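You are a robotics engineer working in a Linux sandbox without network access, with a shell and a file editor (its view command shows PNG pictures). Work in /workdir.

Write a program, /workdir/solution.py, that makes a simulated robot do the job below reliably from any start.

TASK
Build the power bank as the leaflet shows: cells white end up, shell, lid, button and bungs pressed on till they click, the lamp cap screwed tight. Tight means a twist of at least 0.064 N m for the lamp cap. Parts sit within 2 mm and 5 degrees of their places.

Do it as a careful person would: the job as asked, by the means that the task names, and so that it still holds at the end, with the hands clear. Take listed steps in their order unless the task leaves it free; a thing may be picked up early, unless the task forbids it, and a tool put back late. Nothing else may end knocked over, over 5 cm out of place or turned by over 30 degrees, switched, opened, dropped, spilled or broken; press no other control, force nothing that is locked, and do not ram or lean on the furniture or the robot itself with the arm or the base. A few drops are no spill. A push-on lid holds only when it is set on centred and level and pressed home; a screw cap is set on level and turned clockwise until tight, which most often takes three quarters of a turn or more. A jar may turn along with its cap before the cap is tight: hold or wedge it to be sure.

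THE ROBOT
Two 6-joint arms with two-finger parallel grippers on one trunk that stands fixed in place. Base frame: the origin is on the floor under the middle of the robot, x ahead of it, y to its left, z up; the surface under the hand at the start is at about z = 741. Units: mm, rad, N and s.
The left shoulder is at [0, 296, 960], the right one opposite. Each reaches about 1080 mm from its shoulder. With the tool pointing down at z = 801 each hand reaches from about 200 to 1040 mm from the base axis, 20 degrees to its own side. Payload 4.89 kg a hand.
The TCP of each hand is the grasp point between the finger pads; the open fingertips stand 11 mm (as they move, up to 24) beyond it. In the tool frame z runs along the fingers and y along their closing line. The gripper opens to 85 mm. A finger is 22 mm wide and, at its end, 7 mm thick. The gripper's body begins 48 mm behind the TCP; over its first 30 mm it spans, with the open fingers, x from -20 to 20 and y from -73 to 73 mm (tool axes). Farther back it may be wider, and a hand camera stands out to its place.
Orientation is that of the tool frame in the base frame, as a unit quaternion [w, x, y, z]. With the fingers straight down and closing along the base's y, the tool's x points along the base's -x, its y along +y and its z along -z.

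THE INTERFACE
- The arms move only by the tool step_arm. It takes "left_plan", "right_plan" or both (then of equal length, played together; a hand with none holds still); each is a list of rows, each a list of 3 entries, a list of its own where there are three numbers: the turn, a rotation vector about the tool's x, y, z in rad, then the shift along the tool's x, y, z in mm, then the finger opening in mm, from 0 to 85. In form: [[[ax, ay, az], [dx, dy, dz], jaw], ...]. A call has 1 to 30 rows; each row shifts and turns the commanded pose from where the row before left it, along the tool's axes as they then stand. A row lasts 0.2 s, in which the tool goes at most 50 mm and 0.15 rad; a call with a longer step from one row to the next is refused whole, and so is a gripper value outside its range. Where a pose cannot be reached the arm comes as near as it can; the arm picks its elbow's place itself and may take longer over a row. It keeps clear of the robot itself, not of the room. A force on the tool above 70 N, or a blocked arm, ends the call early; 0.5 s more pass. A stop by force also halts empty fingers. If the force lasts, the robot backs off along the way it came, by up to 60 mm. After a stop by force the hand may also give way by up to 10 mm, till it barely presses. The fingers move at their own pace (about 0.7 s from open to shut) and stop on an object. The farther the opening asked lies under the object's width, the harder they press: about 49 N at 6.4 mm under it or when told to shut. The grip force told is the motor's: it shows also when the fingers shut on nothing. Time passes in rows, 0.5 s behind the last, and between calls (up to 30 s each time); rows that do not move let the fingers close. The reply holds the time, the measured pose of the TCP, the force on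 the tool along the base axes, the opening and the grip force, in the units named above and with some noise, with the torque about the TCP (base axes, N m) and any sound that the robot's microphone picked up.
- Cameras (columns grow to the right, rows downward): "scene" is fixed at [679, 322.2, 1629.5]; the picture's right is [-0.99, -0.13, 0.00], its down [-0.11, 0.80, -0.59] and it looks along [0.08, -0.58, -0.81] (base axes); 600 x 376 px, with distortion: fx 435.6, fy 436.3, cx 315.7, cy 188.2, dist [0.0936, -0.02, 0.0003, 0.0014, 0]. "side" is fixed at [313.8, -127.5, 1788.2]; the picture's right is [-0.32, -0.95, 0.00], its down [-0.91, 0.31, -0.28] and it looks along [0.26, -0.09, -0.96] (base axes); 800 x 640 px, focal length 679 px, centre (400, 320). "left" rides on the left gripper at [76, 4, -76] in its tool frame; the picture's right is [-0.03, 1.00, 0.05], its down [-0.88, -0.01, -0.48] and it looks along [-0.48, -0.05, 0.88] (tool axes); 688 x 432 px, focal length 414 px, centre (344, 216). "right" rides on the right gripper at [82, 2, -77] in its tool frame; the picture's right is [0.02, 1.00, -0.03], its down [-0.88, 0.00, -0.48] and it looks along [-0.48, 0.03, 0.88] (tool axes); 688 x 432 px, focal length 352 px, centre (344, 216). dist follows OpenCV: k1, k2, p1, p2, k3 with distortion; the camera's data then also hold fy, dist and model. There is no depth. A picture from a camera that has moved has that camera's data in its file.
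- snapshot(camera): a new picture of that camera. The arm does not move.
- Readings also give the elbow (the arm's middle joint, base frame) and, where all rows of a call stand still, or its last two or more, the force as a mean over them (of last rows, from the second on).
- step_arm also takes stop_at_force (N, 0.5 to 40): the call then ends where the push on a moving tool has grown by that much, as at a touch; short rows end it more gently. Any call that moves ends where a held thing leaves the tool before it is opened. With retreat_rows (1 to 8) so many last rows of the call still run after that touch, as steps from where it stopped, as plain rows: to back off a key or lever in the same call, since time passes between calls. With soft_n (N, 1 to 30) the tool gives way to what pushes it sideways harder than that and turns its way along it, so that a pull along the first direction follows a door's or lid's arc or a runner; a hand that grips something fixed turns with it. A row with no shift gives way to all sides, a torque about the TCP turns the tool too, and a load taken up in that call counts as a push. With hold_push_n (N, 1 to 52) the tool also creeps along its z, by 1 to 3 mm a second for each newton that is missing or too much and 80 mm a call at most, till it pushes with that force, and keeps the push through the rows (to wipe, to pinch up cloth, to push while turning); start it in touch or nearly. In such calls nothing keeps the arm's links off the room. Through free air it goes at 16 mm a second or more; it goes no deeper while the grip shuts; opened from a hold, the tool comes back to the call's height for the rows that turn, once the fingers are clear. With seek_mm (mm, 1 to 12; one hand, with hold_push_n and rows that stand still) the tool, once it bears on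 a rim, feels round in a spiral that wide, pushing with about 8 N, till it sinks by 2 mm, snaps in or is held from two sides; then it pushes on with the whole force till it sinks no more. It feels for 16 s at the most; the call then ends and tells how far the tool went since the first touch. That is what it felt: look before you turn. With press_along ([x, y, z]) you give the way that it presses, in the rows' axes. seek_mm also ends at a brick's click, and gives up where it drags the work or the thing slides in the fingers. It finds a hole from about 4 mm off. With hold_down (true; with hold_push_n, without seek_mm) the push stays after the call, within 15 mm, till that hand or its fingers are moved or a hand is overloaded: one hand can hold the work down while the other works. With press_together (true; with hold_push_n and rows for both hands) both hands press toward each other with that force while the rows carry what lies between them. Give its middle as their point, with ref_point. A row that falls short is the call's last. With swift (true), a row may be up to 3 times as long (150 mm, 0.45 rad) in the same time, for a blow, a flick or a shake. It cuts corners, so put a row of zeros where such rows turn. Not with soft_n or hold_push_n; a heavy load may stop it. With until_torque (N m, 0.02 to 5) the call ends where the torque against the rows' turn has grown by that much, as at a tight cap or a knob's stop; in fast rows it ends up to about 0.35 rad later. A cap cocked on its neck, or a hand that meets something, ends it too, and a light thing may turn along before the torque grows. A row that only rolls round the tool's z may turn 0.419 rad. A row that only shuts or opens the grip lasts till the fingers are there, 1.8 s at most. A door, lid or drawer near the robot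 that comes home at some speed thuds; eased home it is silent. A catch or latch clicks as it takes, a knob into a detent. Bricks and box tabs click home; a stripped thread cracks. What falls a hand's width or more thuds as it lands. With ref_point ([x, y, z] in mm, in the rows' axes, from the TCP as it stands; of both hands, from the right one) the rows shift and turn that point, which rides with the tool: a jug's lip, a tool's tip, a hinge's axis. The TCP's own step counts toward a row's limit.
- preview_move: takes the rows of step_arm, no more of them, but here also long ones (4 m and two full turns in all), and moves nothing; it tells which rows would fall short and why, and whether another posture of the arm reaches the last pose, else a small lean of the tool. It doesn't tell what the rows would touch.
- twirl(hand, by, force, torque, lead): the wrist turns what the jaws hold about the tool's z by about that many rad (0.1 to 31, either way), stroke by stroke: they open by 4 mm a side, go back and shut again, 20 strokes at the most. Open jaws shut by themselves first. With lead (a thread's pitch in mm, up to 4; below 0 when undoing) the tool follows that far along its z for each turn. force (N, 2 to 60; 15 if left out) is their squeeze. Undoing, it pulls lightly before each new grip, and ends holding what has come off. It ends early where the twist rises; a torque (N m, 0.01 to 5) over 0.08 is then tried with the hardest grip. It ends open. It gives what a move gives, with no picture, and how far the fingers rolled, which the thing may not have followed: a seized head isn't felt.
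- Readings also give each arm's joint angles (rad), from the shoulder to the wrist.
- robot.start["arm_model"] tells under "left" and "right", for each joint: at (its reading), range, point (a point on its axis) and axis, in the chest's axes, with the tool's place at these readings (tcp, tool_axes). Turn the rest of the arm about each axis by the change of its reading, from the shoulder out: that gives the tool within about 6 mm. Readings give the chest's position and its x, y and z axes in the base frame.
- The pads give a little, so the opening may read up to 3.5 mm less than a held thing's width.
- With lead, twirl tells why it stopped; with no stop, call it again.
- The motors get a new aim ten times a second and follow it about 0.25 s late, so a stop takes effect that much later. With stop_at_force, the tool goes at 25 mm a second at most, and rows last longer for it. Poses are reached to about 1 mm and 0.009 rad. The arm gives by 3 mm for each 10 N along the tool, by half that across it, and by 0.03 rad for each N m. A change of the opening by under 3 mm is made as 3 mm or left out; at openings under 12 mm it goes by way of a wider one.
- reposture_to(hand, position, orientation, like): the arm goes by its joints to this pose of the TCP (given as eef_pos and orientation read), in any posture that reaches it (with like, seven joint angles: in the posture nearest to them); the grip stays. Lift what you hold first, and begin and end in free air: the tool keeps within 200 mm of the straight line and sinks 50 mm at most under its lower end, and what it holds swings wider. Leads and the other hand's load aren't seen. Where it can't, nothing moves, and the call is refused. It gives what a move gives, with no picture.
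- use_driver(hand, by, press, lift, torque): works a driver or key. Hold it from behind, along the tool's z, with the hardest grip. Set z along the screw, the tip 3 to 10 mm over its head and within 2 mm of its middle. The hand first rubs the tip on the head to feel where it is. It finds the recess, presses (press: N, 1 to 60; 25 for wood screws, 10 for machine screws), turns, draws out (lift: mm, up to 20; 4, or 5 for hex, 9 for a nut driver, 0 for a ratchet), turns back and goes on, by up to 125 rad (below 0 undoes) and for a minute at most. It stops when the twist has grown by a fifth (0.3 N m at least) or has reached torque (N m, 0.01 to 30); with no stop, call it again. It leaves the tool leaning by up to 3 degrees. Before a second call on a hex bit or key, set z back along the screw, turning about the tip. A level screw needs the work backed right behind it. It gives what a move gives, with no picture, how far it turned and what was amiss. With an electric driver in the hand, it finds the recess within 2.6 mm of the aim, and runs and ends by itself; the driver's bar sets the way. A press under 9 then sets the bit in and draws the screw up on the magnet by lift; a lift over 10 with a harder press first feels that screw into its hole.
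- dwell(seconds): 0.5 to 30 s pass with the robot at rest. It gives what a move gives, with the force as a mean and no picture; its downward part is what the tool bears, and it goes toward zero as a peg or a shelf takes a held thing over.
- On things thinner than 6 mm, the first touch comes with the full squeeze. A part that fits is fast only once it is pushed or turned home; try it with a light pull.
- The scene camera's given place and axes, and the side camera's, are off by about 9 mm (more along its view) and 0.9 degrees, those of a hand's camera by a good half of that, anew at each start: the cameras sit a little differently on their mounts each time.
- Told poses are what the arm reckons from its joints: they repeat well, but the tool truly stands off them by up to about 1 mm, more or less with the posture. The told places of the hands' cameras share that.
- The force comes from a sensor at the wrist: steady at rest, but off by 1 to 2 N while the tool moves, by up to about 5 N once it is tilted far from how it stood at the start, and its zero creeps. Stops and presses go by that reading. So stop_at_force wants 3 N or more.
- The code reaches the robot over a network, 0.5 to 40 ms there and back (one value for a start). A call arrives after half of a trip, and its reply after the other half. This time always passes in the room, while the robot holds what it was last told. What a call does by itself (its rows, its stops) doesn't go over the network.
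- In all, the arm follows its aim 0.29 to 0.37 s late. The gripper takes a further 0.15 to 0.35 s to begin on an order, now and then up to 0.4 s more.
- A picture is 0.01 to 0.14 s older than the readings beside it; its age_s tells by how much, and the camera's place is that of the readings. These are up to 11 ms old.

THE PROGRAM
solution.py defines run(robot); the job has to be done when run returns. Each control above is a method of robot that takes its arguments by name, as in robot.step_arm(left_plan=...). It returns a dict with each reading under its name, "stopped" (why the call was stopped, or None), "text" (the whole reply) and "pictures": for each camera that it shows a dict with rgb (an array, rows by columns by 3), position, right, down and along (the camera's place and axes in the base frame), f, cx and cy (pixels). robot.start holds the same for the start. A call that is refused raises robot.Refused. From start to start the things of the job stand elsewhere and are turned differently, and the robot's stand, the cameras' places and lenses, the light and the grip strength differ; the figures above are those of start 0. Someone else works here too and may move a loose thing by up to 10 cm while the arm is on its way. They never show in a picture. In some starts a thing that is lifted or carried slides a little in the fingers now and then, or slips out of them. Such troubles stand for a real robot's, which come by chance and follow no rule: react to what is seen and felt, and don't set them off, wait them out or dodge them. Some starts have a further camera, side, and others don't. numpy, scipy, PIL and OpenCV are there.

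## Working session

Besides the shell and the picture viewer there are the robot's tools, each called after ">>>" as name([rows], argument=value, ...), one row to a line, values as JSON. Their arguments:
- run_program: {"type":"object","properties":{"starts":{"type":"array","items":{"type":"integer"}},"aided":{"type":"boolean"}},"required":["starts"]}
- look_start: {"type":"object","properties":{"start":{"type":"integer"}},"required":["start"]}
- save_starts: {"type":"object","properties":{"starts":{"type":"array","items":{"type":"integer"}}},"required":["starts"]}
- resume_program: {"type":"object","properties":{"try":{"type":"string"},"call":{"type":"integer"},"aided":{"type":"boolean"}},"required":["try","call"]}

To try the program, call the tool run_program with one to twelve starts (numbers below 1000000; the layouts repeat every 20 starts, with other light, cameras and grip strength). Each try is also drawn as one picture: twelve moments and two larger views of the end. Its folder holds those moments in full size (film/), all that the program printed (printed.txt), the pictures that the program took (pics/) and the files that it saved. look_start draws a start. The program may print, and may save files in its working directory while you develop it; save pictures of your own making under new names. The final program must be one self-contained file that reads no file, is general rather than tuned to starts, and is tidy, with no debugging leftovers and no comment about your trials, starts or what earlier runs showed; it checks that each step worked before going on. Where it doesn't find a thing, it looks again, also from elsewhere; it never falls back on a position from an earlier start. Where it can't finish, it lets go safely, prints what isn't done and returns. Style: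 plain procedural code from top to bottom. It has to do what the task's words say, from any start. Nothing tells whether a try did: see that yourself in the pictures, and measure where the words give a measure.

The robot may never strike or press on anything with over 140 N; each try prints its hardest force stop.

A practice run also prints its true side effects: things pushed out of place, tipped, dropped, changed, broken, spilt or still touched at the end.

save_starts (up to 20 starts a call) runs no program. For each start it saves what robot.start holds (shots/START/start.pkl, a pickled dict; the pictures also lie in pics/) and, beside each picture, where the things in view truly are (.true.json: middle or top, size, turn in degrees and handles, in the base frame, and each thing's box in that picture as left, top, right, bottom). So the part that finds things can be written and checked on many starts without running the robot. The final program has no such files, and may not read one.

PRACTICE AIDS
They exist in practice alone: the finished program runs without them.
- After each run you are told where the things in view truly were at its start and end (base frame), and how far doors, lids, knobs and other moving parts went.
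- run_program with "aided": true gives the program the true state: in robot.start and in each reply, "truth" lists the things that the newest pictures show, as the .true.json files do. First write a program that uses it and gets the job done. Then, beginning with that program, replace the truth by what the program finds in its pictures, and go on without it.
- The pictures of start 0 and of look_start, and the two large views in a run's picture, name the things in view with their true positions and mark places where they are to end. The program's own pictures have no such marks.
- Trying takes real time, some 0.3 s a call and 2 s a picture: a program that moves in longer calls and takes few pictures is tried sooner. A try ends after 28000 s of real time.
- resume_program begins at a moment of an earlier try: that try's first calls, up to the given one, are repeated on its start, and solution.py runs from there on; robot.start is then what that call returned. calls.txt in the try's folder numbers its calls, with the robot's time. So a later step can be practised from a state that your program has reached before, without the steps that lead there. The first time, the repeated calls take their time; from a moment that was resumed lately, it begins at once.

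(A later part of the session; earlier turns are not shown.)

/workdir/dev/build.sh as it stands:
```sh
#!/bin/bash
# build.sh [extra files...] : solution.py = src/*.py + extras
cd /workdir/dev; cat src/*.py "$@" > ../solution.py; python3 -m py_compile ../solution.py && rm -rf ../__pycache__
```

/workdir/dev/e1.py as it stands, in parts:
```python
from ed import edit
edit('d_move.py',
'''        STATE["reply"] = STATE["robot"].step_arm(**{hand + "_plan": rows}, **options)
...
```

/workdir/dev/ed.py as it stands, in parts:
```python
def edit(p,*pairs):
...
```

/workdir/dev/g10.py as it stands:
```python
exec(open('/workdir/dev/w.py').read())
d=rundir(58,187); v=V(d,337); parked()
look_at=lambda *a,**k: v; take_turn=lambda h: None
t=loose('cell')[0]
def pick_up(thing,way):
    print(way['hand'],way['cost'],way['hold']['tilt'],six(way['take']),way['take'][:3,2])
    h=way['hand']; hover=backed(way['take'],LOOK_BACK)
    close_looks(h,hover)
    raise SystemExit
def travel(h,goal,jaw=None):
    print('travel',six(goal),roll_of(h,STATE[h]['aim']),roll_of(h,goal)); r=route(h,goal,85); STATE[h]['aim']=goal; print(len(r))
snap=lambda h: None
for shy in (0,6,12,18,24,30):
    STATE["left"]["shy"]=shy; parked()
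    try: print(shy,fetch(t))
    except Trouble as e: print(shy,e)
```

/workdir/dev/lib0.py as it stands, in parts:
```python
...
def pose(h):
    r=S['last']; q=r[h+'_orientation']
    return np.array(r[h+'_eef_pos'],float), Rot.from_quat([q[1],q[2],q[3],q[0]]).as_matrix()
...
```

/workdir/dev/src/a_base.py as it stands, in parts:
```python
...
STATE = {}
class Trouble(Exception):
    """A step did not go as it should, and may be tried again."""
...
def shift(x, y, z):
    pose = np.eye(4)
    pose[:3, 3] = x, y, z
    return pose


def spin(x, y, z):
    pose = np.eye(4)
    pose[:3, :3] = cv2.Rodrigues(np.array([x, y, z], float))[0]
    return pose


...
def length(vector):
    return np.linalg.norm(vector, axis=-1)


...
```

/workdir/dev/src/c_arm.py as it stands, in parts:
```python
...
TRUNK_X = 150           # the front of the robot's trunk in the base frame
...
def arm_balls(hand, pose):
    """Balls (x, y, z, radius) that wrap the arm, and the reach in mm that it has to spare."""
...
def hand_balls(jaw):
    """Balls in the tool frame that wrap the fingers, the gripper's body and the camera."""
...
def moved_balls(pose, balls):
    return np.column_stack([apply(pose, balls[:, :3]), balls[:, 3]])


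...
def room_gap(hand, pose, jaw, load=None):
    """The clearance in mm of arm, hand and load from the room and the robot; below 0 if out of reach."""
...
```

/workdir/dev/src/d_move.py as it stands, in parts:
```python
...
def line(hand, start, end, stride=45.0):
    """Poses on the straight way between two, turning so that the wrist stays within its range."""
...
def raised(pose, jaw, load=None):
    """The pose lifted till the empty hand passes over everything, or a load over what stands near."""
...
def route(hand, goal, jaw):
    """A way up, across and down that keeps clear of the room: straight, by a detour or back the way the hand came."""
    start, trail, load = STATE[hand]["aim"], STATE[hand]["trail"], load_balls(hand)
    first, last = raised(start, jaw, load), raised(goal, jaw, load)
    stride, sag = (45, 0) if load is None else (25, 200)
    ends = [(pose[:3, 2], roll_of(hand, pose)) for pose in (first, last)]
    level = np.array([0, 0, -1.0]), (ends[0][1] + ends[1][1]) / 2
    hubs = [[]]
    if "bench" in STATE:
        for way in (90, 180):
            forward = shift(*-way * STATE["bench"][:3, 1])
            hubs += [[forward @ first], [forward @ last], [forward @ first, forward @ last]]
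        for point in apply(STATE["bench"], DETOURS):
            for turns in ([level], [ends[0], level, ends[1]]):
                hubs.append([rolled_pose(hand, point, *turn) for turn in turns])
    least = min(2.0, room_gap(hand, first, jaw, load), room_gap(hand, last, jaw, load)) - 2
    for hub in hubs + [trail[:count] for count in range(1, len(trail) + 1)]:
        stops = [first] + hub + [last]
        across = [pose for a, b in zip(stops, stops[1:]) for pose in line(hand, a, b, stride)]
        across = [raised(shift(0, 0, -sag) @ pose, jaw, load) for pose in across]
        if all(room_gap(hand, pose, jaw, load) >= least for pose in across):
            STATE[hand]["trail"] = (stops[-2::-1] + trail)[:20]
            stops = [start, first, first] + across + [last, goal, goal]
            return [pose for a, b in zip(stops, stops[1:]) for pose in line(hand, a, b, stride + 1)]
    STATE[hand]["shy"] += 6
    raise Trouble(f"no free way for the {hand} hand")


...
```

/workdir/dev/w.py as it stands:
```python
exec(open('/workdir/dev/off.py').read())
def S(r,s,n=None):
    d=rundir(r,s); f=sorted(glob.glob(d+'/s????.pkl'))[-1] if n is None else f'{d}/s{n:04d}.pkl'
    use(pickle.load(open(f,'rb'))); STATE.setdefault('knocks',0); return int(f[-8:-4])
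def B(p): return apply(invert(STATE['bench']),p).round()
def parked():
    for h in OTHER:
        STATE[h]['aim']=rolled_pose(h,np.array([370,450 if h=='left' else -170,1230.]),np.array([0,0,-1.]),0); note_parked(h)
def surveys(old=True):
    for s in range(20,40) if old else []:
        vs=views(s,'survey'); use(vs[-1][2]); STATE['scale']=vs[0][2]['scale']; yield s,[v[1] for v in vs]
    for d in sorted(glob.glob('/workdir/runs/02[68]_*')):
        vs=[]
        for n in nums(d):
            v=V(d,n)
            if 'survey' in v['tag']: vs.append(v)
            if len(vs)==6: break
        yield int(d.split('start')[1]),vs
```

```bash
cd /workdir/dev; cat > g11.py <<'E'
exec(open('/workdir/dev/w.py').read())
S(58,187,338); parked()
h='left'; goal=shift(329.6,-310.4,818.9)@spin(*np.radians([-25.6,153.4,27.]))
def parts(pose):
    links,spare=arm_balls(h,pose); gr=moved_balls(pose,hand_balls(85)); balls=np.vstack([links,gr]); pk=STATE['right']['parked']
    g=[(length(a[:, None, :3] - b[:, :3]) - a[:, 3:] - b[:, 3]).min() - m for a, b, m in ((balls, pk, 25), (gr, links[:9], 10))]
    return np.round([*pose[:3,3],room_gap(h,pose,85),spare,*g,(balls[6:, 0] - balls[6:, 3]).min() - TRUNK_X,(links[:, 2] - links[:, 3]).min() - STATE["table"]])
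for p in line(h,STATE[h]['aim'],raised(goal,85))[::2]+[raised(goal,85),goal]: print(parts(raised(p,85)))
E
python3 g11.py
```

```text
[ 368.  410. 1213.   18.  295.  387.   55.   18.  534.]
[ 364.  330. 1178.   40.  288.  335.   57.   40.  532.]
[ 359.  250. 1143.   43.  268.  258.   58.   43.  497.]
[ 355.  170. 1108.   39.  266.  169.   58.   39.  461.]
[ 351.   90. 1073.   38.  281.   76.   58.   38.  424.]
[ 347.   10. 1038.   -4.  303.   -4.   57.   36.  387.]
[ 342.  -70. 1003.  -16.  256.  -16.   55.   34.  350.]
[ 338. -150.  968.  -17.  198.  -17.   53.   30.  312.]
[ 334. -230.  934.  -21.  131.  -21.   51.   25.  274.]
[ 330. -310.  899.   14.   58.   14.   49.   19.  236.]
[ 330. -310.  899.   14.   58.   14.   49.   19.  236.]
[ 330. -310.  899.   14.   58.   14.   49.   19.  236.]
```

```bash
cd /workdir/dev; python3 - <<'E'
from ed import edit
edit('d_move.py','for way in (90, 180):','for way in (90, 180, -90, -180):','''    STATE[hand]["shy"] += 6
    raise Trouble(f"no free''','''    STATE[hand]["shy"] += 12
    raise Trouble(f"no free''')
E
sed -i 's/for shy in (0,6,12,18,24,30)/for shy in (0,)/' g10.py; time python3 g10.py 2>&1 | tail -22
```

```text
  free 96 [0.36 0.36 0.38 0.39]
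left 15.03363134681219 -0.45 [ 348.4 -287.5  766.7  -25.6  153.4   27. ] [ 0.31  0.38 -0.87]
travel [ 329.6 -310.4  818.9  -25.6  153.4   27. ] -2.681467015141974e-18 -1.571752088074474
0 no free way for the left hand
real	0m15.266s
user	0m14.016s
sys	0m0.100s
```

```bash
cd /workdir/dev; python3 - <<'E'
from ed import edit
edit('d_move.py','for way in (90, 180, -90, -180):','for way in (90, 180):')
E
python3 mkresume.py 58 320 187; echo "_STEPS = 1" >> resume.py; ./build.sh hook.py resume.py
```

```text
(no output)
```

>>> resume_program(try="058_start187", call=320, aided=true)

```text
start 187: the program ran to its end; ended at 1101 s after 218 calls; force stops 0; side effects: none; picture: runs/059_start187/film.png
truly, at the start (base frame, mm): purple cell middle [646.0, -33.0, 769.0], turned -105.0 degrees; purple cell middle [632.0, -104.0, 773.0], turned 138.0 degrees; purple cell middle [587.0, -132.0, 773.0], turned -158.0 degrees; purple cell middle [624.0, -141.0, 773.0], turned 52.0 degrees; purple cell middle [579.0, -168.0, 773.0], turned -146.0 degrees; purple cell middle [617.0, -177.0, 773.0], turned 5.0 degrees; purple cell middle [571.0, -205.0, 773.0], turned 114.0 degrees; purple cell middle [519.0, -297.0, 769.0], turned 156.0 degrees; fibre divider middle [708.0, -198.0, 772.0], turned -100.0 degrees; charging board middle [701.0, -238.0, 777.0], turned -100.0 degrees; cell spacer middle [436.0, -190.0, 747.0], turned -80.0 degrees; contact plate middle [714.0, -420.0, 754.0], turned -99.0 degrees; case shell middle [610.0, -655.0, 776.0], turned -97.0 degrees; case lid middle [381.0, -343.0, 747.0], turned -153.0 degrees; lamp cap middle [613.0, -526.0, 746.0], turned -144.0 degrees; button cap middle [696.0, -421.0, 744.0], turned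 -121.0 degrees
truly, at the end (base frame, mm): purple cell middle [617.0, -333.0, 781.0], turned -127.0 degrees; purple cell middle [591.0, -352.0, 781.0], turned 26.0 degrees; purple cell middle [614.0, -355.0, 781.0], turned 138.0 degrees; purple cell middle [609.0, -402.0, 781.0], turned -10.0 degrees; purple cell middle [611.0, -379.0, 781.0], turned 147.0 degrees; purple cell middle [587.0, -376.0, 781.0], turned -108.0 degrees; purple cell middle [585.0, -399.0, 781.0], turned 2.0 degrees; purple cell middle [594.0, -330.0, 781.0], turned 148.0 degrees; fibre divider middle [708.0, -198.0, 772.0], turned -100.0 degrees; charging board middle [701.0, -238.0, 777.0], turned -100.0 degrees; cell spacer middle [436.0, -190.0, 747.0], turned -80.0 degrees; contact plate middle [714.0, -420.0, 754.0], turned -99.0 degrees; case shell middle [610.0, -655.0, 776.0], turned -97.0 degrees; case lid middle [381.0, -344.0, 747.0], turned -153.0 degrees; lamp cap middle [613.0, -526.0, 746.0], turned -144.0 degrees; button cap middle [696.0, -421.0, 744.0], turned -121.0 degrees
no free way for the left hand
no free way for the left hand
left: 10
```

```bash
cd /workdir/dev; python3 final.py; ./build.sh hook.py
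```

```text
unused top: {'run'}
1969 lines
```

>>> run_program(starts=[215,216,217,218,219,220,221,222,223,224,225,226], aided=true)

```text
start 215: the program ran to its end; ended at 1668 s after 893 calls; force stops 0; side effects: none; picture: runs/060_start215/film.png
truly, at the start (base frame, mm): purple cell middle [541.0, 180.0, 777.0], turned 104.0 degrees; purple cell middle [656.0, 197.0, 777.0], turned -166.0 degrees; purple cell middle [614.0, 102.0, 781.0], turned 154.0 degrees; purple cell middle [657.0, 101.0, 781.0], turned -54.0 degrees; purple cell middle [613.0, 61.0, 781.0], turned 93.0 degrees; purple cell middle [656.0, 60.0, 781.0], turned 63.0 degrees; purple cell middle [619.0, -90.0, 777.0], turned -7.0 degrees; purple cell middle [869.0, -66.0, 777.0], turned 164.0 degrees; fibre divider middle [838.0, 178.0, 780.0], turned -75.0 degrees; charging board middle [849.0, 135.0, 785.0], turned -75.0 degrees; cell spacer middle [752.0, 275.0, 752.0], turned 37.0 degrees; contact plate middle [904.0, -16.0, 759.0], turned -57.0 degrees; case shell middle [967.0, -274.0, 785.0], turned -35.0 degrees; case lid middle [797.0, -184.0, 753.0], turned 57.0 degrees; lamp cap middle [824.0, -287.0, 752.0], turned 67.0 degrees; button cap middle [939.0, -119.0, 749.0], turned -163.0 degrees
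truly, at the end (base frame, mm): purple cell middle [740.0, 7.0, 789.0], turned 160.0 degrees; purple cell middle [777.0, -37.0, 789.0], turned 132.0 degrees; purple cell middle [772.0, -12.0, 789.0], turned 89.0 degrees; purple cell middle [767.0, 13.0, 789.0], turned -118.0 degrees; purple cell middle [750.0, -43.0, 789.0], turned 164.0 degrees; purple cell middle [745.0, -18.0, 789.0], turned 135.0 degrees; purple cell middle [761.0, 37.0, 789.0], turned -10.0 degrees; purple cell middle [736.0, 32.0, 789.0], turned 176.0 degrees; fibre divider middle [768.0, -58.0, 788.0], turned -78.0 degrees; charging board middle [771.0, -74.0, 794.0], turned -78.0 degrees; cell spacer middle [756.0, -3.0, 823.0], turned 102.0 degrees; contact plate middle [756.0, -3.0, 830.0], turned 102.0 degrees; case shell middle [760.0, -20.0, 797.0], turned -78.0 degrees; case lid middle [760.0, -20.0, 841.0], turned -78.0 degrees; lamp cap middle [751.0, 22.0, 852.0], turned -31.0 degrees; button cap middle [761.0, -25.0, 850.0], turned -141.0 degrees
the spacer slipped out of the fingers
the spacer could not be reached, as the fingers met something
the plate slipped out of the fingers
the bung is no longer between the fingers
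the power bank is built

start 216: the program ran to its end; ended at 1216 s after 602 calls; force stops 0; side effects: none; picture: runs/060_start216/film.png
truly, at the start (base frame, mm): purple cell middle [585.0, 81.0, 768.0], turned 88.0 degrees; purple cell middle [669.0, 216.0, 772.0], turned -74.0 degrees; purple cell middle [634.0, 170.0, 772.0], turned -2.0 degrees; purple cell middle [675.0, 177.0, 772.0], turned 59.0 degrees; purple cell middle [640.0, 131.0, 772.0], turned 46.0 degrees; purple cell middle [682.0, 138.0, 772.0], turned -15.0 degrees; purple cell middle [647.0, 92.0, 772.0], turned 138.0 degrees; purple cell middle [913.0, -144.0, 768.0], turned -81.0 degrees; fibre divider middle [857.0, 87.0, 771.0], turned -74.0 degrees; charging board middle [868.0, 46.0, 776.0], turned -74.0 degrees; cell spacer middle [848.0, -54.0, 755.0], turned 106.0 degrees; contact plate middle [836.0, 179.0, 741.0], turned -101.0 degrees; case shell middle [989.0, -366.0, 763.0], turned 158.0 degrees; case lid middle [828.0, -261.0, 745.0], turned -78.0 degrees; lamp cap middle [650.0, -180.0, 744.0], turned 119.0 degrees; button cap middle [923.0, -278.0, 741.0], turned 89.0 degrees
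truly, at the end (base frame, mm): purple cell middle [745.0, -12.0, 780.0], turned 82.0 degrees; purple cell middle [749.0, -36.0, 780.0], turned -21.0 degrees; purple cell middle [774.0, -33.0, 780.0], turned -83.0 degrees; purple cell middle [752.0, -61.0, 780.0], turned 113.0 degrees; purple cell middle [756.0, -85.0, 780.0], turned 100.0 degrees; purple cell middle [778.0, -57.0, 780.0], turned -82.0 degrees; purple cell middle [782.0, -82.0, 780.0], turned 72.0 degrees; purple cell middle [771.0, -8.0, 780.0], turned -88.0 degrees; fibre divider middle [772.0, -101.0, 779.0], turned -81.0 degrees; charging board middle [774.0, -117.0, 784.0], turned -81.0 degrees; cell spacer middle [556.0, -16.0, 744.0], turned 9.0 degrees; contact plate middle [836.0, 179.0, 741.0], turned -101.0 degrees; case shell middle [989.0, -366.0, 763.0], turned 158.0 degrees; case lid middle [828.0, -261.0, 745.0], turned -78.0 degrees; lamp cap middle [650.0, -180.0, 744.0], turned 119.0 degrees; button cap middle [923.0, -278.0, 741.0], turned 89.0 degrees
the board is not seen in its place
no loose board is to be seen
not fitted: board, spacer, plate, shell, lid, button, cap, bung, bung

start 217: the program ran to its end; ended at 1271 s after 669 calls; force stops 0; side effects: none; picture: runs/060_start217/film.png
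truly, at the start (base frame, mm): purple cell middle [513.0, 94.0, 769.0], turned -7.0 degrees; purple cell middle [736.0, -2.0, 769.0], turned 97.0 degrees; purple cell middle [569.0, 60.0, 769.0], turned 109.0 degrees; purple cell middle [665.0, -16.0, 773.0], turned -121.0 degrees; purple cell middle [615.0, -36.0, 773.0], turned 65.0 degrees; purple cell middle [651.0, -51.0, 773.0], turned 82.0 degrees; purple cell middle [457.0, -216.0, 769.0], turned -94.0 degrees; purple cell middle [489.0, -258.0, 769.0], turned 70.0 degrees; fibre divider middle [775.0, -146.0, 771.0], turned -82.0 degrees; charging board middle [780.0, -186.0, 776.0], turned -82.0 degrees; cell spacer middle [744.0, -298.0, 757.0], turned 89.0 degrees; contact plate middle [842.0, -24.0, 743.0], turned -12.0 degrees; case shell middle [830.0, -594.0, 764.0], turned -55.0 degrees; case lid middle [694.0, -494.0, 747.0], turned -83.0 degrees; lamp cap middle [498.0, -344.0, 746.0], turned -63.0 degrees; button cap middle [558.0, -347.0, 743.0], turned -117.0 degrees
truly, at the end (base frame, mm): purple cell middle [651.0, -255.0, 780.0], turned -92.0 degrees; purple cell middle [655.0, -232.0, 780.0], turned 26.0 degrees; purple cell middle [634.0, -205.0, 780.0], turned 83.0 degrees; purple cell middle [623.0, -274.0, 780.0], turned -69.0 degrees; purple cell middle [627.0, -251.0, 780.0], turned 115.0 degrees; purple cell middle [647.0, -278.0, 780.0], turned 12.0 degrees; purple cell middle [631.0, -228.0, 780.0], turned -28.0 degrees; purple cell middle [658.0, -209.0, 780.0], turned 61.0 degrees; fibre divider middle [632.0, -290.0, 779.0], turned 80.0 degrees; charging board middle [628.0, -310.0, 784.0], turned 80.0 degrees; cell spacer middle [641.0, -241.0, 810.0], turned 80.0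 degrees; contact plate middle [640.0, -241.0, 817.0], turned 80.0 degrees; case shell middle [638.0, -257.0, 787.0], turned 80.0 degrees; case lid middle [638.0, -257.0, 827.0], turned -100.0 degrees; lamp cap middle [644.0, -219.0, 837.0], turned -93.0 degrees; button cap middle [637.0, -262.0, 835.0], turned -104.0 degrees
the power bank is built

start 218: the program ran to its end; ended at 1197 s after 662 calls; force stops 0; side effects: none; picture: runs/060_start218/film.png
truly, at the start (base frame, mm): purple cell middle [530.0, -33.0, 781.0], turned 159.0 degrees; purple cell middle [770.0, 16.0, 785.0], turned 106.0 degrees; purple cell middle [723.0, -20.0, 785.0], turned 151.0 degrees; purple cell middle [765.0, -25.0, 785.0], turned -73.0 degrees; purple cell middle [718.0, -60.0, 785.0], turned 73.0 degrees; purple cell middle [761.0, -65.0, 785.0], turned -126.0 degrees; purple cell middle [714.0, -101.0, 785.0], turned -93.0 degrees; purple cell middle [653.0, -107.0, 781.0], turned -78.0 degrees; fibre divider middle [840.0, -96.0, 784.0], turned -99.0 degrees; charging board middle [833.0, -140.0, 789.0], turned -99.0 degrees; cell spacer middle [824.0, -295.0, 767.0], turned 85.0 degrees; contact plate middle [854.0, -20.0, 753.0], turned -34.0 degrees; case shell middle [790.0, -625.0, 776.0], turned 70.0 degrees; case lid middle [796.0, -454.0, 757.0], turned -103.0 degrees; lamp cap middle [901.0, -527.0, 756.0], turned -81.0 degrees; button cap middle [468.0, -359.0, 753.0], turned -71.0 degrees
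truly, at the end (base frame, mm): purple cell middle [752.0, -217.0, 793.0], turned 118.0 degrees; purple cell middle [721.0, -236.0, 793.0], turned 156.0 degrees; purple cell middle [743.0, -267.0, 793.0], turned 66.0 degrees; purple cell middle [748.0, -242.0, 793.0], turned -143.0 degrees; purple cell middle [712.0, -287.0, 793.0], turned 123.0 degrees; purple cell middle [717.0, -262.0, 793.0], turned -62.0 degrees; purple cell middle [738.0, -291.0, 793.0], turned -163.0 degrees; purple cell middle [726.0, -212.0, 793.0], turned -89.0 degrees; fibre divider middle [721.0, -308.0, 792.0], turned -101.0 degrees; charging board middle [719.0, -323.0, 797.0], turned -101.0 degrees; cell spacer middle [732.0, -251.0, 827.0], turned 79.0 degrees; contact plate middle [731.0, -251.0, 834.0], turned 79.0 degrees; case shell middle [729.0, -269.0, 801.0], turned -101.0 degrees; case lid middle [729.0, -269.0, 845.0], turned -101.0 degrees; lamp cap middle [737.0, -226.0, 856.0], turned 28.0 degrees; button cap middle [728.0, -274.0, 853.0], turned -60.0 degrees
the power bank is built

start 219: the program ran to its end; ended at 1439 s after 854 calls; force stops 0; side effects: none; picture: runs/060_start219/film.png
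truly, at the start (base frame, mm): purple cell middle [725.0, 8.0, 774.0], turned -38.0 degrees; purple cell middle [613.0, -54.0, 779.0], turned -51.0 degrees; purple cell middle [579.0, -103.0, 779.0], turned 52.0 degrees; purple cell middle [622.0, -95.0, 779.0], turned -143.0 degrees; purple cell middle [587.0, -144.0, 779.0], turned 141.0 degrees; purple cell middle [630.0, -136.0, 779.0], turned -133.0 degrees; purple cell middle [533.0, -336.0, 774.0], turned 170.0 degrees; purple cell middle [651.0, -495.0, 774.0], turned 72.0 degrees; fibre divider middle [776.0, -142.0, 777.0], turned -62.0 degrees; charging board middle [798.0, -182.0, 783.0], turned -62.0 degrees; cell spacer middle [933.0, -113.0, 749.0], turned -47.0 degrees; contact plate middle [815.0, -399.0, 755.0], turned 76.0 degrees; case shell middle [815.0, -704.0, 769.0], turned 46.0 degrees; case lid middle [460.0, -411.0, 749.0], turned -138.0 degrees; lamp cap middle [626.0, -288.0, 748.0], turned 83.0 degrees; button cap middle [687.0, -533.0, 746.0], turned -58.0 degrees
truly, at the end (base frame, mm): purple cell middle [683.0, -297.0, 787.0], turned 10.0 degrees; purple cell middle [709.0, -304.0, 787.0], turned -139.0 degrees; purple cell middle [671.0, -347.0, 787.0], turned 79.0 degrees; purple cell middle [676.0, -322.0, 787.0], turned -112.0 degrees; purple cell middle [696.0, -354.0, 787.0], turned 68.0 degrees; purple cell middle [702.0, -329.0, 787.0], turned 155.0 degrees; purple cell middle [715.0, -278.0, 787.0], turned 156.0 degrees; purple cell middle [688.0, -272.0, 787.0], turned 89.0 degrees; fibre divider middle [679.0, -368.0, 785.0], turned 77.0 degrees; charging board middle [676.0, -385.0, 791.0], turned 77.0 degrees; cell spacer middle [692.0, -313.0, 821.0], turned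 77.0 degrees; contact plate middle [692.0, -313.0, 828.0], turned 77.0 degrees; case shell middle [688.0, -331.0, 795.0], turned 77.0 degrees; case lid middle [688.0, -331.0, 839.0], turned -103.0 degrees; lamp cap middle [698.0, -288.0, 851.0], turned -142.0 degrees; button cap middle [687.0, -336.0, 848.0], turned -40.0 degrees
the cell slipped out of the fingers
the power bank is built

start 220: the program ran to its end; ended at 1522 s after 829 calls; force stops 0; side effects: none; picture: runs/060_start220/film.png
truly, at the start (base frame, mm): purple cell middle [566.0, 39.0, 771.0], turned -180.0 degrees; purple cell middle [801.0, 46.0, 771.0], turned -39.0 degrees; purple cell middle [592.0, -69.0, 775.0], turned 75.0 degrees; purple cell middle [772.0, -109.0, 771.0], turned 72.0 degrees; purple cell middle [585.0, -105.0, 775.0], turned 30.0 degrees; purple cell middle [623.0, -113.0, 775.0], turned -60.0 degrees; purple cell middle [677.0, -108.0, 771.0], turned 151.0 degrees; purple cell middle [713.0, -169.0, 771.0], turned 116.0 degrees; fibre divider middle [855.0, -117.0, 774.0], turned -82.0 degrees; charging board middle [860.0, -157.0, 779.0], turned -82.0 degrees; cell spacer middle [939.0, 24.0, 749.0], turned -150.0 degrees; contact plate middle [805.0, -255.0, 757.0], turned -111.0 degrees; case shell middle [773.0, -500.0, 767.0], turned -93.0 degrees; case lid middle [671.0, -510.0, 749.0], turned -80.0 degrees; lamp cap middle [674.0, -616.0, 748.0], turned -78.0 degrees; button cap middle [666.0, -659.0, 746.0], turned -118.0 degrees
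truly, at the end (base frame, mm): purple cell middle [729.0, -243.0, 783.0], turned 143.0 degrees; purple cell middle [716.0, -311.0, 783.0], turned -124.0 degrees; purple cell middle [720.0, -288.0, 783.0], turned 4.0 degrees; purple cell middle [725.0, -265.0, 783.0], turned 2.0 degrees; purple cell middle [693.0, -307.0, 783.0], turned 96.0 degrees; purple cell middle [701.0, -261.0, 783.0], turned 7.0 degrees; purple cell middle [705.0, -239.0, 783.0], turned 143.0 degrees; purple cell middle [697.0, -284.0, 783.0], turned 179.0 degrees; fibre divider middle [702.0, -323.0, 781.0], turned -100.0 degrees; charging board middle [699.0, -343.0, 786.0], turned -100.0 degrees; cell spacer middle [710.0, -275.0, 813.0], turned 80.0 degrees; contact plate middle [710.0, -275.0, 819.0], turned -99.0 degrees; case shell middle [708.0, -290.0, 789.0], turned 80.0 degrees; case lid middle [708.0, -290.0, 829.0], turned -100.0 degrees; lamp cap middle [714.0, -252.0, 839.0], turned -135.0 degrees; button cap middle [707.0, -295.0, 837.0], turned -24.0 degrees
the bung is not where it was seen
the power bank is built

start 221: the program ran to its end; ended at 1334 s after 697 calls; force stops 0; side effects: none; picture: runs/060_start221/film.png
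truly, at the start (base frame, mm): purple cell middle [625.0, 54.0, 781.0], turned -103.0 degrees; purple cell middle [854.0, -33.0, 781.0], turned -28.0 degrees; purple cell middle [734.0, -16.0, 785.0], turned -18.0 degrees; purple cell middle [778.0, -26.0, 785.0], turned -121.0 degrees; purple cell middle [724.0, -59.0, 785.0], turned 6.0 degrees; purple cell middle [768.0, -69.0, 785.0], turned -63.0 degrees; purple cell middle [638.0, -153.0, 781.0], turned -92.0 degrees; purple cell middle [710.0, -167.0, 781.0], turned 79.0 degrees; fibre divider middle [892.0, -131.0, 784.0], turned -106.0 degrees; charging board middle [879.0, -176.0, 790.0], turned -106.0 degrees; cell spacer middle [942.0, -21.0, 754.0], turned 114.0 degrees; contact plate middle [842.0, -282.0, 762.0], turned -98.0 degrees; case shell middle [834.0, -431.0, 775.0], turned -88.0 degrees; case lid middle [747.0, -608.0, 755.0], turned 67.0 degrees; lamp cap middle [648.0, -389.0, 754.0], turned 43.0 degrees; button cap middle [503.0, -506.0, 751.0], turned -89.0 degrees
truly, at the end (base frame, mm): purple cell middle [750.0, -225.0, 794.0], turned -128.0 degrees; purple cell middle [778.0, -230.0, 794.0], turned -53.0 degrees; purple cell middle [735.0, -305.0, 794.0], turned 32.0 degrees; purple cell middle [772.0, -257.0, 794.0], turned 169.0 degrees; purple cell middle [763.0, -310.0, 794.0], turned -64.0 degrees; purple cell middle [739.0, -278.0, 794.0], turned 1.0 degrees; purple cell middle [745.0, -251.0, 794.0], turned -26.0 degrees; purple cell middle [767.0, -283.0, 794.0], turned 9.0 degrees; fibre divider middle [746.0, -327.0, 792.0], turned -100.0 degrees; charging board middle [742.0, -343.0, 798.0], turned -100.0 degrees; cell spacer middle [756.0, -267.0, 829.0], turned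 80.0 degrees; contact plate middle [756.0, -268.0, 837.0], turned -100.0 degrees; case shell middle [753.0, -286.0, 802.0], turned -100.0 degrees; case lid middle [753.0, -286.0, 848.0], turned -100.0 degrees; lamp cap middle [761.0, -241.0, 860.0], turned -157.0 degrees; button cap middle [752.0, -291.0, 857.0], turned -48.0 degrees
the power bank is built

start 222: the program ran to its end; ended at 1259 s after 709 calls; force stops 0; side effects: none; picture: runs/060_start222/film.png
truly, at the start (base frame, mm): purple cell middle [574.0, 100.0, 772.0], turned 142.0 degrees; purple cell middle [678.0, 183.0, 776.0], turned 118.0 degrees; purple cell middle [648.0, 135.0, 776.0], turned -17.0 degrees; purple cell middle [687.0, 146.0, 776.0], turned -154.0 degrees; purple cell middle [658.0, 97.0, 776.0], turned -135.0 degrees; purple cell middle [697.0, 108.0, 776.0], turned 89.0 degrees; purple cell middle [619.0, -92.0, 772.0], turned 101.0 degrees; purple cell middle [675.0, -190.0, 772.0], turned -136.0 degrees; fibre divider middle [787.0, 94.0, 774.0], turned -88.0 degrees; charging board middle [788.0, 51.0, 779.0], turned -88.0 degrees; cell spacer middle [576.0, -326.0, 748.0], turned -63.0 degrees; contact plate middle [868.0, -96.0, 754.0], turned -93.0 degrees; case shell middle [949.0, -378.0, 767.0], turned -8.0 degrees; case lid middle [530.0, -3.0, 748.0], turned -12.0 degrees; lamp cap middle [579.0, -109.0, 747.0], turned -122.0 degrees; button cap middle [679.0, -471.0, 745.0], turned 65.0 degrees
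truly, at the end (base frame, mm): purple cell middle [744.0, -45.0, 783.0], turned 121.0 degrees; purple cell middle [748.0, -69.0, 783.0], turned 40.0 degrees; purple cell middle [727.0, -97.0, 783.0], turned 22.0 degrees; purple cell middle [731.0, -121.0, 783.0], turned -115.0 degrees; purple cell middle [751.0, -94.0, 783.0], turned 156.0 degrees; purple cell middle [756.0, -118.0, 783.0], turned 24.0 degrees; purple cell middle [719.0, -49.0, 783.0], turned 110.0 degrees; purple cell middle [723.0, -73.0, 783.0], turned -51.0 degrees; fibre divider middle [746.0, -138.0, 782.0], turned -81.0 degrees; charging board middle [749.0, -156.0, 787.0], turned -81.0 degrees; cell spacer middle [737.0, -83.0, 815.0], turned 99.0 degrees; contact plate middle [737.0, -84.0, 822.0], turned -81.0 degrees; case shell middle [740.0, -100.0, 791.0], turned -81.0 degrees; case lid middle [740.0, -100.0, 832.0], turned -81.0 degrees; lamp cap middle [733.0, -60.0, 843.0], turned 64.0 degrees; button cap middle [741.0, -105.0, 841.0], turned 125.0 degrees
the cell slipped out of the fingers
the power bank is built

start 223: the program ran to its end; ended at 1242 s after 705 calls; force stops 0; side effects: none; picture: runs/060_start223/film.png
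truly, at the start (base frame, mm): purple cell middle [615.0, 6.0, 768.0], turned -133.0 degrees; purple cell middle [713.0, 159.0, 772.0], turned -131.0 degrees; purple cell middle [688.0, 109.0, 772.0], turned -10.0 degrees; purple cell middle [726.0, 123.0, 772.0], turned 142.0 degrees; purple cell middle [702.0, 73.0, 772.0], turned 138.0 degrees; purple cell middle [739.0, 87.0, 772.0], turned -111.0 degrees; purple cell middle [715.0, 38.0, 772.0], turned 68.0 degrees; purple cell middle [858.0, -101.0, 768.0], turned -61.0 degrees; fibre divider middle [858.0, 32.0, 770.0], turned -101.0 degrees; charging board middle [850.0, -9.0, 776.0], turned -101.0 degrees; cell spacer middle [912.0, -157.0, 755.0], turned 103.0 degrees; contact plate middle [875.0, 169.0, 742.0], turned 16.0 degrees; case shell middle [843.0, -465.0, 763.0], turned 84.0 degrees; case lid middle [609.0, -198.0, 745.0], turned -70.0 degrees; lamp cap middle [760.0, -399.0, 744.0], turned 153.0 degrees; button cap middle [864.0, -201.0, 742.0], turned -84.0 degrees
truly, at the end (base frame, mm): purple cell middle [772.0, -121.0, 779.0], turned -163.0 degrees; purple cell middle [747.0, -145.0, 779.0], turned -101.0 degrees; purple cell middle [772.0, -169.0, 779.0], turned -99.0 degrees; purple cell middle [772.0, -145.0, 779.0], turned 53.0 degrees; purple cell middle [772.0, -193.0, 779.0], turned 64.0 degrees; purple cell middle [747.0, -170.0, 779.0], turned -51.0 degrees; purple cell middle [748.0, -193.0, 779.0], turned 99.0 degrees; purple cell middle [747.0, -122.0, 779.0], turned -61.0 degrees; fibre divider middle [760.0, -209.0, 778.0], turned -89.0 degrees; charging board middle [761.0, -230.0, 783.0], turned -89.0 degrees; cell spacer middle [760.0, -157.0, 811.0], turned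 -89.0 degrees; contact plate middle [760.0, -157.0, 817.0], turned -89.0 degrees; case shell middle [760.0, -174.0, 787.0], turned 91.0 degrees; case lid middle [760.0, -174.0, 828.0], turned -89.0 degrees; lamp cap middle [759.0, -134.0, 838.0], turned 148.0 degrees; button cap middle [760.0, -179.0, 836.0], turned -138.0 degrees
the power bank is built

start 224: the program ran to its end; ended at 1999 s after 791 calls; force stops 0; side effects: none; picture: runs/060_start224/film.png
truly, at the start (base frame, mm): purple cell middle [702.0, 195.0, 765.0], turned 48.0 degrees; purple cell middle [816.0, 46.0, 765.0], turned 61.0 degrees; purple cell middle [553.0, 37.0, 769.0], turned 29.0 degrees; purple cell middle [748.0, 103.0, 765.0], turned -115.0 degrees; purple cell middle [543.0, -3.0, 769.0], turned 179.0 degrees; purple cell middle [584.0, -14.0, 769.0], turned -139.0 degrees; purple cell middle [585.0, -203.0, 765.0], turned 175.0 degrees; purple cell middle [748.0, -178.0, 765.0], turned -99.0 degrees; fibre divider middle [710.0, 27.0, 768.0], turned -90.0 degrees; charging board middle [710.0, -18.0, 773.0], turned -90.0 degrees; cell spacer middle [539.0, -275.0, 740.0], turned -4.0 degrees; contact plate middle [820.0, -119.0, 747.0], turned 80.0 degrees; case shell middle [800.0, -463.0, 773.0], turned -97.0 degrees; case lid middle [860.0, 145.0, 740.0], turned 17.0 degrees; lamp cap middle [632.0, -356.0, 740.0], turned -64.0 degrees; button cap middle [578.0, -551.0, 737.0], turned -121.0 degrees
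truly, at the end (base frame, mm): purple cell middle [696.0, -198.0, 777.0], turned -14.0 degrees; purple cell middle [699.0, -122.0, 777.0], turned -4.0 degrees; purple cell middle [673.0, -121.0, 777.0], turned 162.0 degrees; purple cell middle [698.0, -147.0, 777.0], turned 144.0 degrees; purple cell middle [697.0, -173.0, 777.0], turned 112.0 degrees; purple cell middle [670.0, -197.0, 777.0], turned -27.0 degrees; fibre divider middle [682.0, -215.0, 776.0], turned -92.0 degrees; charging board middle [682.0, -233.0, 781.0], turned 88.0 degrees; cell spacer middle [685.0, -159.0, 810.0], turned 87.0 degrees; contact plate middle [684.0, -159.0, 818.0], turned 87.0 degrees; case shell middle [684.0, -178.0, 785.0], turned 88.0 degrees; case lid middle [684.0, -178.0, 829.0], turned -92.0 degrees; lamp cap middle [632.0, -356.0, 740.0], turned -64.0 degrees; button cap middle [499.0, -110.0, 737.0], turned -85.0 degrees; port bung middle [453.0, -334.0, 739.0], turned -131.0 degrees; port bung middle [746.0, -406.0, 739.0], turned -66.0 degrees
the board slipped out of the fingers
the button slipped out of the fingers
the right hand did not get to its place
the left hand did not get to its place
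the right hand did not get to its place
the left hand did not get to its place
the right hand did not get to its place
the left hand did not get to its place
the right hand did not get to its place
the left hand did not get to its place
the right hand did not get to its place
the left hand did not get to its place
the right hand did not get to its place
the left hand did not get to its place
the right hand did not get to its place
the left hand did not get to its place
the button could not be fitted
not fitted: button, cap, bung, bung

start 225: the program ran to its end; ended at 1385 s after 758 calls; force stops 0; side effects: none; picture: runs/060_start225/film.png
truly, at the start (base frame, mm): purple cell middle [714.0, 306.0, 762.0], turned -166.0 degrees; purple cell middle [688.0, 238.0, 765.0], turned -35.0 degrees; purple cell middle [557.0, 201.0, 762.0], turned -11.0 degrees; purple cell middle [684.0, 201.0, 765.0], turned 165.0 degrees; purple cell middle [642.0, 167.0, 765.0], turned 19.0 degrees; purple cell middle [681.0, 164.0, 765.0], turned 92.0 degrees; purple cell middle [638.0, 130.0, 765.0], turned -78.0 degrees; purple cell middle [616.0, 25.0, 762.0], turned 175.0 degrees; fibre divider middle [821.0, 196.0, 764.0], turned -109.0 degrees; charging board middle [808.0, 158.0, 769.0], turned -109.0 degrees; cell spacer middle [887.0, 381.0, 739.0], turned -166.0 degrees; contact plate middle [905.0, -2.0, 746.0], turned -92.0 degrees; case shell middle [938.0, -204.0, 757.0], turned 136.0 degrees; case lid middle [836.0, -290.0, 739.0], turned -84.0 degrees; lamp cap middle [702.0, -201.0, 738.0], turned -85.0 degrees; button cap middle [1014.0, -312.0, 736.0], turned -40.0 degrees
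truly, at the end (base frame, mm): purple cell middle [774.0, -26.0, 773.0], turned -81.0 degrees; purple cell middle [750.0, -31.0, 773.0], turned 24.0 degrees; purple cell middle [757.0, 42.0, 773.0], turned -42.0 degrees; purple cell middle [739.0, 14.0, 773.0], turned -137.0 degrees; purple cell middle [745.0, -9.0, 773.0], turned 78.0 degrees; purple cell middle [763.0, 19.0, 773.0], turned 31.0 degrees; purple cell middle [768.0, -3.0, 773.0], turned -139.0 degrees; purple cell middle [733.0, 37.0, 773.0], turned 174.0 degrees; fibre divider middle [767.0, -46.0, 771.0], turned 104.0 degrees; charging board middle [769.0, -59.0, 776.0], turned 104.0 degrees; cell spacer middle [754.0, 5.0, 803.0], turned -76.0 degrees; contact plate middle [753.0, 5.0, 810.0], turned 104.0 degrees; case shell middle [758.0, -10.0, 780.0], turned 104.0 degrees; case lid middle [758.0, -10.0, 820.0], turned -76.0 degrees; lamp cap middle [748.0, 28.0, 830.0], turned -34.0 degrees; button cap middle [759.0, -15.0, 828.0], turned -153.0 degrees
the power bank is built

start 226: the program ran to its end; ended at 1287 s after 747 calls; force stops 0; side effects: none; picture: runs/060_start226/film.png
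truly, at the start (base frame, mm): purple cell middle [751.0, -100.0, 776.0], turned -141.0 degrees; purple cell middle [653.0, -47.0, 780.0], turned -66.0 degrees; purple cell middle [605.0, -75.0, 780.0], turned -50.0 degrees; purple cell middle [644.0, -85.0, 780.0], turned 102.0 degrees; purple cell middle [595.0, -112.0, 780.0], turned -2.0 degrees; purple cell middle [635.0, -122.0, 780.0], turned 59.0 degrees; purple cell middle [586.0, -150.0, 780.0], turned 61.0 degrees; purple cell middle [823.0, -224.0, 776.0], turned -80.0 degrees; fibre divider middle [804.0, -123.0, 779.0], turned -113.0 degrees; charging board middle [787.0, -162.0, 784.0], turned -113.0 degrees; cell spacer middle [770.0, 10.0, 753.0], turned 86.0 degrees; contact plate middle [856.0, -317.0, 759.0], turned -120.0 degrees; case shell middle [800.0, -548.0, 771.0], turned 143.0 degrees; case lid middle [541.0, -302.0, 753.0], turned 6.0 degrees; lamp cap middle [578.0, -395.0, 752.0], turned -77.0 degrees; button cap middle [660.0, -422.0, 750.0], turned -112.0 degrees
truly, at the end (base frame, mm): purple cell middle [719.0, -266.0, 788.0], turned -153.0 degrees; purple cell middle [733.0, -319.0, 788.0], turned -138.0 degrees; purple cell middle [714.0, -290.0, 788.0], turned -2.0 degrees; purple cell middle [703.0, -337.0, 788.0], turned 150.0 degrees; purple cell middle [738.0, -295.0, 788.0], turned -74.0 degrees; purple cell middle [728.0, -342.0, 788.0], turned -13.0 degrees; purple cell middle [709.0, -314.0, 788.0], turned 124.0 degrees; purple cell middle [743.0, -272.0, 788.0], turned -92.0 degrees; fibre divider middle [712.0, -356.0, 786.0], turned -102.0 degrees; charging board middle [708.0, -375.0, 791.0], turned -102.0 degrees; cell spacer middle [723.0, -304.0, 819.0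], turned 78.0 degrees; contact plate middle [723.0, -305.0, 826.0], turned -102.0 degrees; case shell middle [720.0, -321.0, 795.0], turned 78.0 degrees; case lid middle [720.0, -321.0, 836.0], turned -102.0 degrees; lamp cap middle [728.0, -281.0, 847.0], turned 20.0 degrees; button cap middle [719.0, -326.0, 844.0], turned -125.0 degrees
the spacer slipped out of the fingers
the power bank is built
```

```bash
cd /workdir/dev; cd ../runs; awk '/SEEN divider/{p=1} p' 060_start216/notes.txt | cut -c1-130 | head -40;  awk '/button slipped/{p=1} p' 060_start224/notes.txt | grep -v -e examined -e ends | cut -c1-150 | head -12; tail -14 060_start224/log.txt | cut -c1-330
```

```text
343 SEEN divider 0.46 [ 2.5  0.2 -0.4 -0.  -2.9  0.1]
347 board left 0 0 cost 3.93 share 1.0 [0.2 0.  0.1 0.  0.  0.2] z 4.06
354 last look 0.52
355 grip 0.27 [0.1, -0.3, 1.5]
358 in hand 0.63 0.58 [-0.  -0.1  0.1 -3.4] 
367 down 0 0 -0.12 None
371 SEEN board 0.51 [ 0.8 -0.1  7.3 -0.  -7.  -0.1]
371 TROUBLE Trouble('the board is not seen in its place') None None
379 sighting board 0.75 [ -21.07 -173.33   40.2 ]
388 ends -0.13 -0.12 shares 0.0 0.0
388 examined board 0.38 0.0 [ -21.1 -173.3    0.6] 0.0
388 sighting board 0.71 [ -21.01 -189.42   40.2 ]
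388 sighting board 0.62 [228.02 -42.    40.26]
396 ends -0.09 -0.05 shares 0.0 0.0
396 examined board 0.31 0.0 [228.  -42.   10.7] 0.0
396 sighting board 0.5 [50.61  2.65 18.5 ]
405 ends 0.09 0.15 shares 0.23 0.23
405 examined board 0.68 0.25 [ 37.8 -12.2  79. ] 159.09
405 ends 0.33 0.12 shares 0.23 0.21
405 examined board 0.25 0.23 [47.  -5.4 59.3] 168.67
405 sighting board 0.43 [55.74  4.64 50.64]
414 ends 0.46 0.31 shares 0.24 0.29
414 examined board 0.7 0.23 [63.8 -2.5  2.7] 22.17
414 ends 0.04 0.48 shares 0.12 0.0
414 examined board 0.22 0.0 [57.5  8.  36.3] 14.88
414 sighting board 0.35 [ 53.33 -18.89  36.05]
423 ends -0.01 0.42 shares 0.24 0.23
423 examined board 0.69 0.22 [57.7 -1.5 15.3] 22.74
423 ends -0.03 -0.01 shares 0.0 0.0
423 examined board 0.18 0.0 [ 52.7 -33.2  13.1] 31.88
423 sighting board 0.3 [51.57 12.38 23.  ]
435 sighting board 0.75 [-395.47  -95.48   40.23]
443 ends -0.12 -0.1 shares 0.0 0.0
443 examined board 0.38 0.0 [-395.5  -95.5   -6.1] 0.0
443 sighting board 0.75 [ 420.84 -155.07   40.23]
449 ends -0.12 -0.13 shares 0.0 0.0
449 examined board 0.38 0.0 [ 420.8 -155.1   -7.2] 0.0
449 sighting board 0.71 [ 420.63 -177.75   40.23]
455 ends -0.12 -0.13 shares 0.0 0.0
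455 examined board 0.35 0.0 [ 420.6 -177.8    7.3] 0.0
677 TROUBLE Trouble('the button slipped out of the fingers') stopped in row 6 (right hand): the held thing left the tool; the commanded pose is now th
684 sighting button 0.94 [ -60.47 -187.42    4.94]
693 sighting button 0.88 [ -60.08 -186.52   10.  ]
695 free 96 [0.05 0.06 0.06 0.09]
697 TROUBLE Trouble('the right hand did not get to its place') None None
701 free 96 [0.05 0.05 0.06 0.08]
704 TROUBLE Trouble('the left hand did not get to its place') None None
709 free 96 [0.04 0.04 0.04 0.07]
711 TROUBLE Trouble('the right hand did not get to its place') None None
715 free 96 [0.04 0.04 0.05 0.08]
718 TROUBLE Trouble('the left hand did not get to its place') None None
723 free 96 [0.09 0.1  0.1  0.11]
776 step_ l  1897.3 [399.7, 440.5, 1247.5] F [-1.3, -1.2, -1.5] M [0.18, -0.2, -0.07] o 85.3 0.0 
777 step_ l  1899.2 [370.2, 451.0, 1229.2] F [-0.9, -1.4, -0.8] M [0.21, -0.15, -0.03] o 85.3 0.0 
778 step_ r  1901.9 [503.9, -135.6, 1070.2] F [-0.4, 0.7, -0.4] M [-0.11, -0.02, 0.07] o 85.3 0.1 
780 step_ r  1935.4 [559.6, -79.8, 791.8] F [-4.2, 0.6, 10.3] M [-0.52, -1.2, 0.29] o 85.3 0.0 
781 step_ r  1938.0 [559.3, -80.2, 792.2] F [-5.2, -0.4, 19.9] M [-0.67, -2.2, 0.14] o 85.3 0.3 
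782 step_ r  1939.9 [564.2, -82.9, 875.7] F [-2.0, 1.4, -2.8] M [-0.33, 0.22, 0.42] o 85.3 0.1 
783 step_ r  1948.3 [522.3, -142.0, 1066.1] F [-0.8, 0.6, -1.1] M [-0.09, -0.05, 0.09] o 85.3 0.1 
784 step_ r  1950.2 [504.0, -135.8, 1070.0] F [-0.3, 0.6, -1.4] M [-0.09, 0.02, 0.07] o 85.3 0.1 
786 step_ r  1982.9 [369.8, -170.0, 1230.0] F [0.1, 0.0, 0.5] M [-0.03, 0.03, 0.02] o 85.3 0.0 
787 step_ l  1988.0 [561.3, -81.1, 793.5] F [-5.0, -0.6, 8.3] M [-0.37, -1.14, -0.03] o 85.3 1.7 
788 step_ l  1990.5 [560.2, -81.3, 792.8] F [-5.2, -0.9, 17.2] M [-0.52, -2.02, -0.09] o 85.3 2.2 
789 step_ l  1992.4 [563.9, -82.0, 874.2] F [-2.1, -1.2, -3.1] M [-0.11, 0.14, -0.1] o 85.3 0.1 
790 step_ l  1997.1 [399.6, 442.3, 1245.5] F [-1.4, -1.4, -1.5] M [0.21, -0.21, -0.06] o 85.3 0.1 
791 step_ l  1999.0 [370.2, 450.3, 1229.7] F [-1.4, -1.5, -0.7] M [0.22, -0.24, -0.03] o 85.3 0.0 
```

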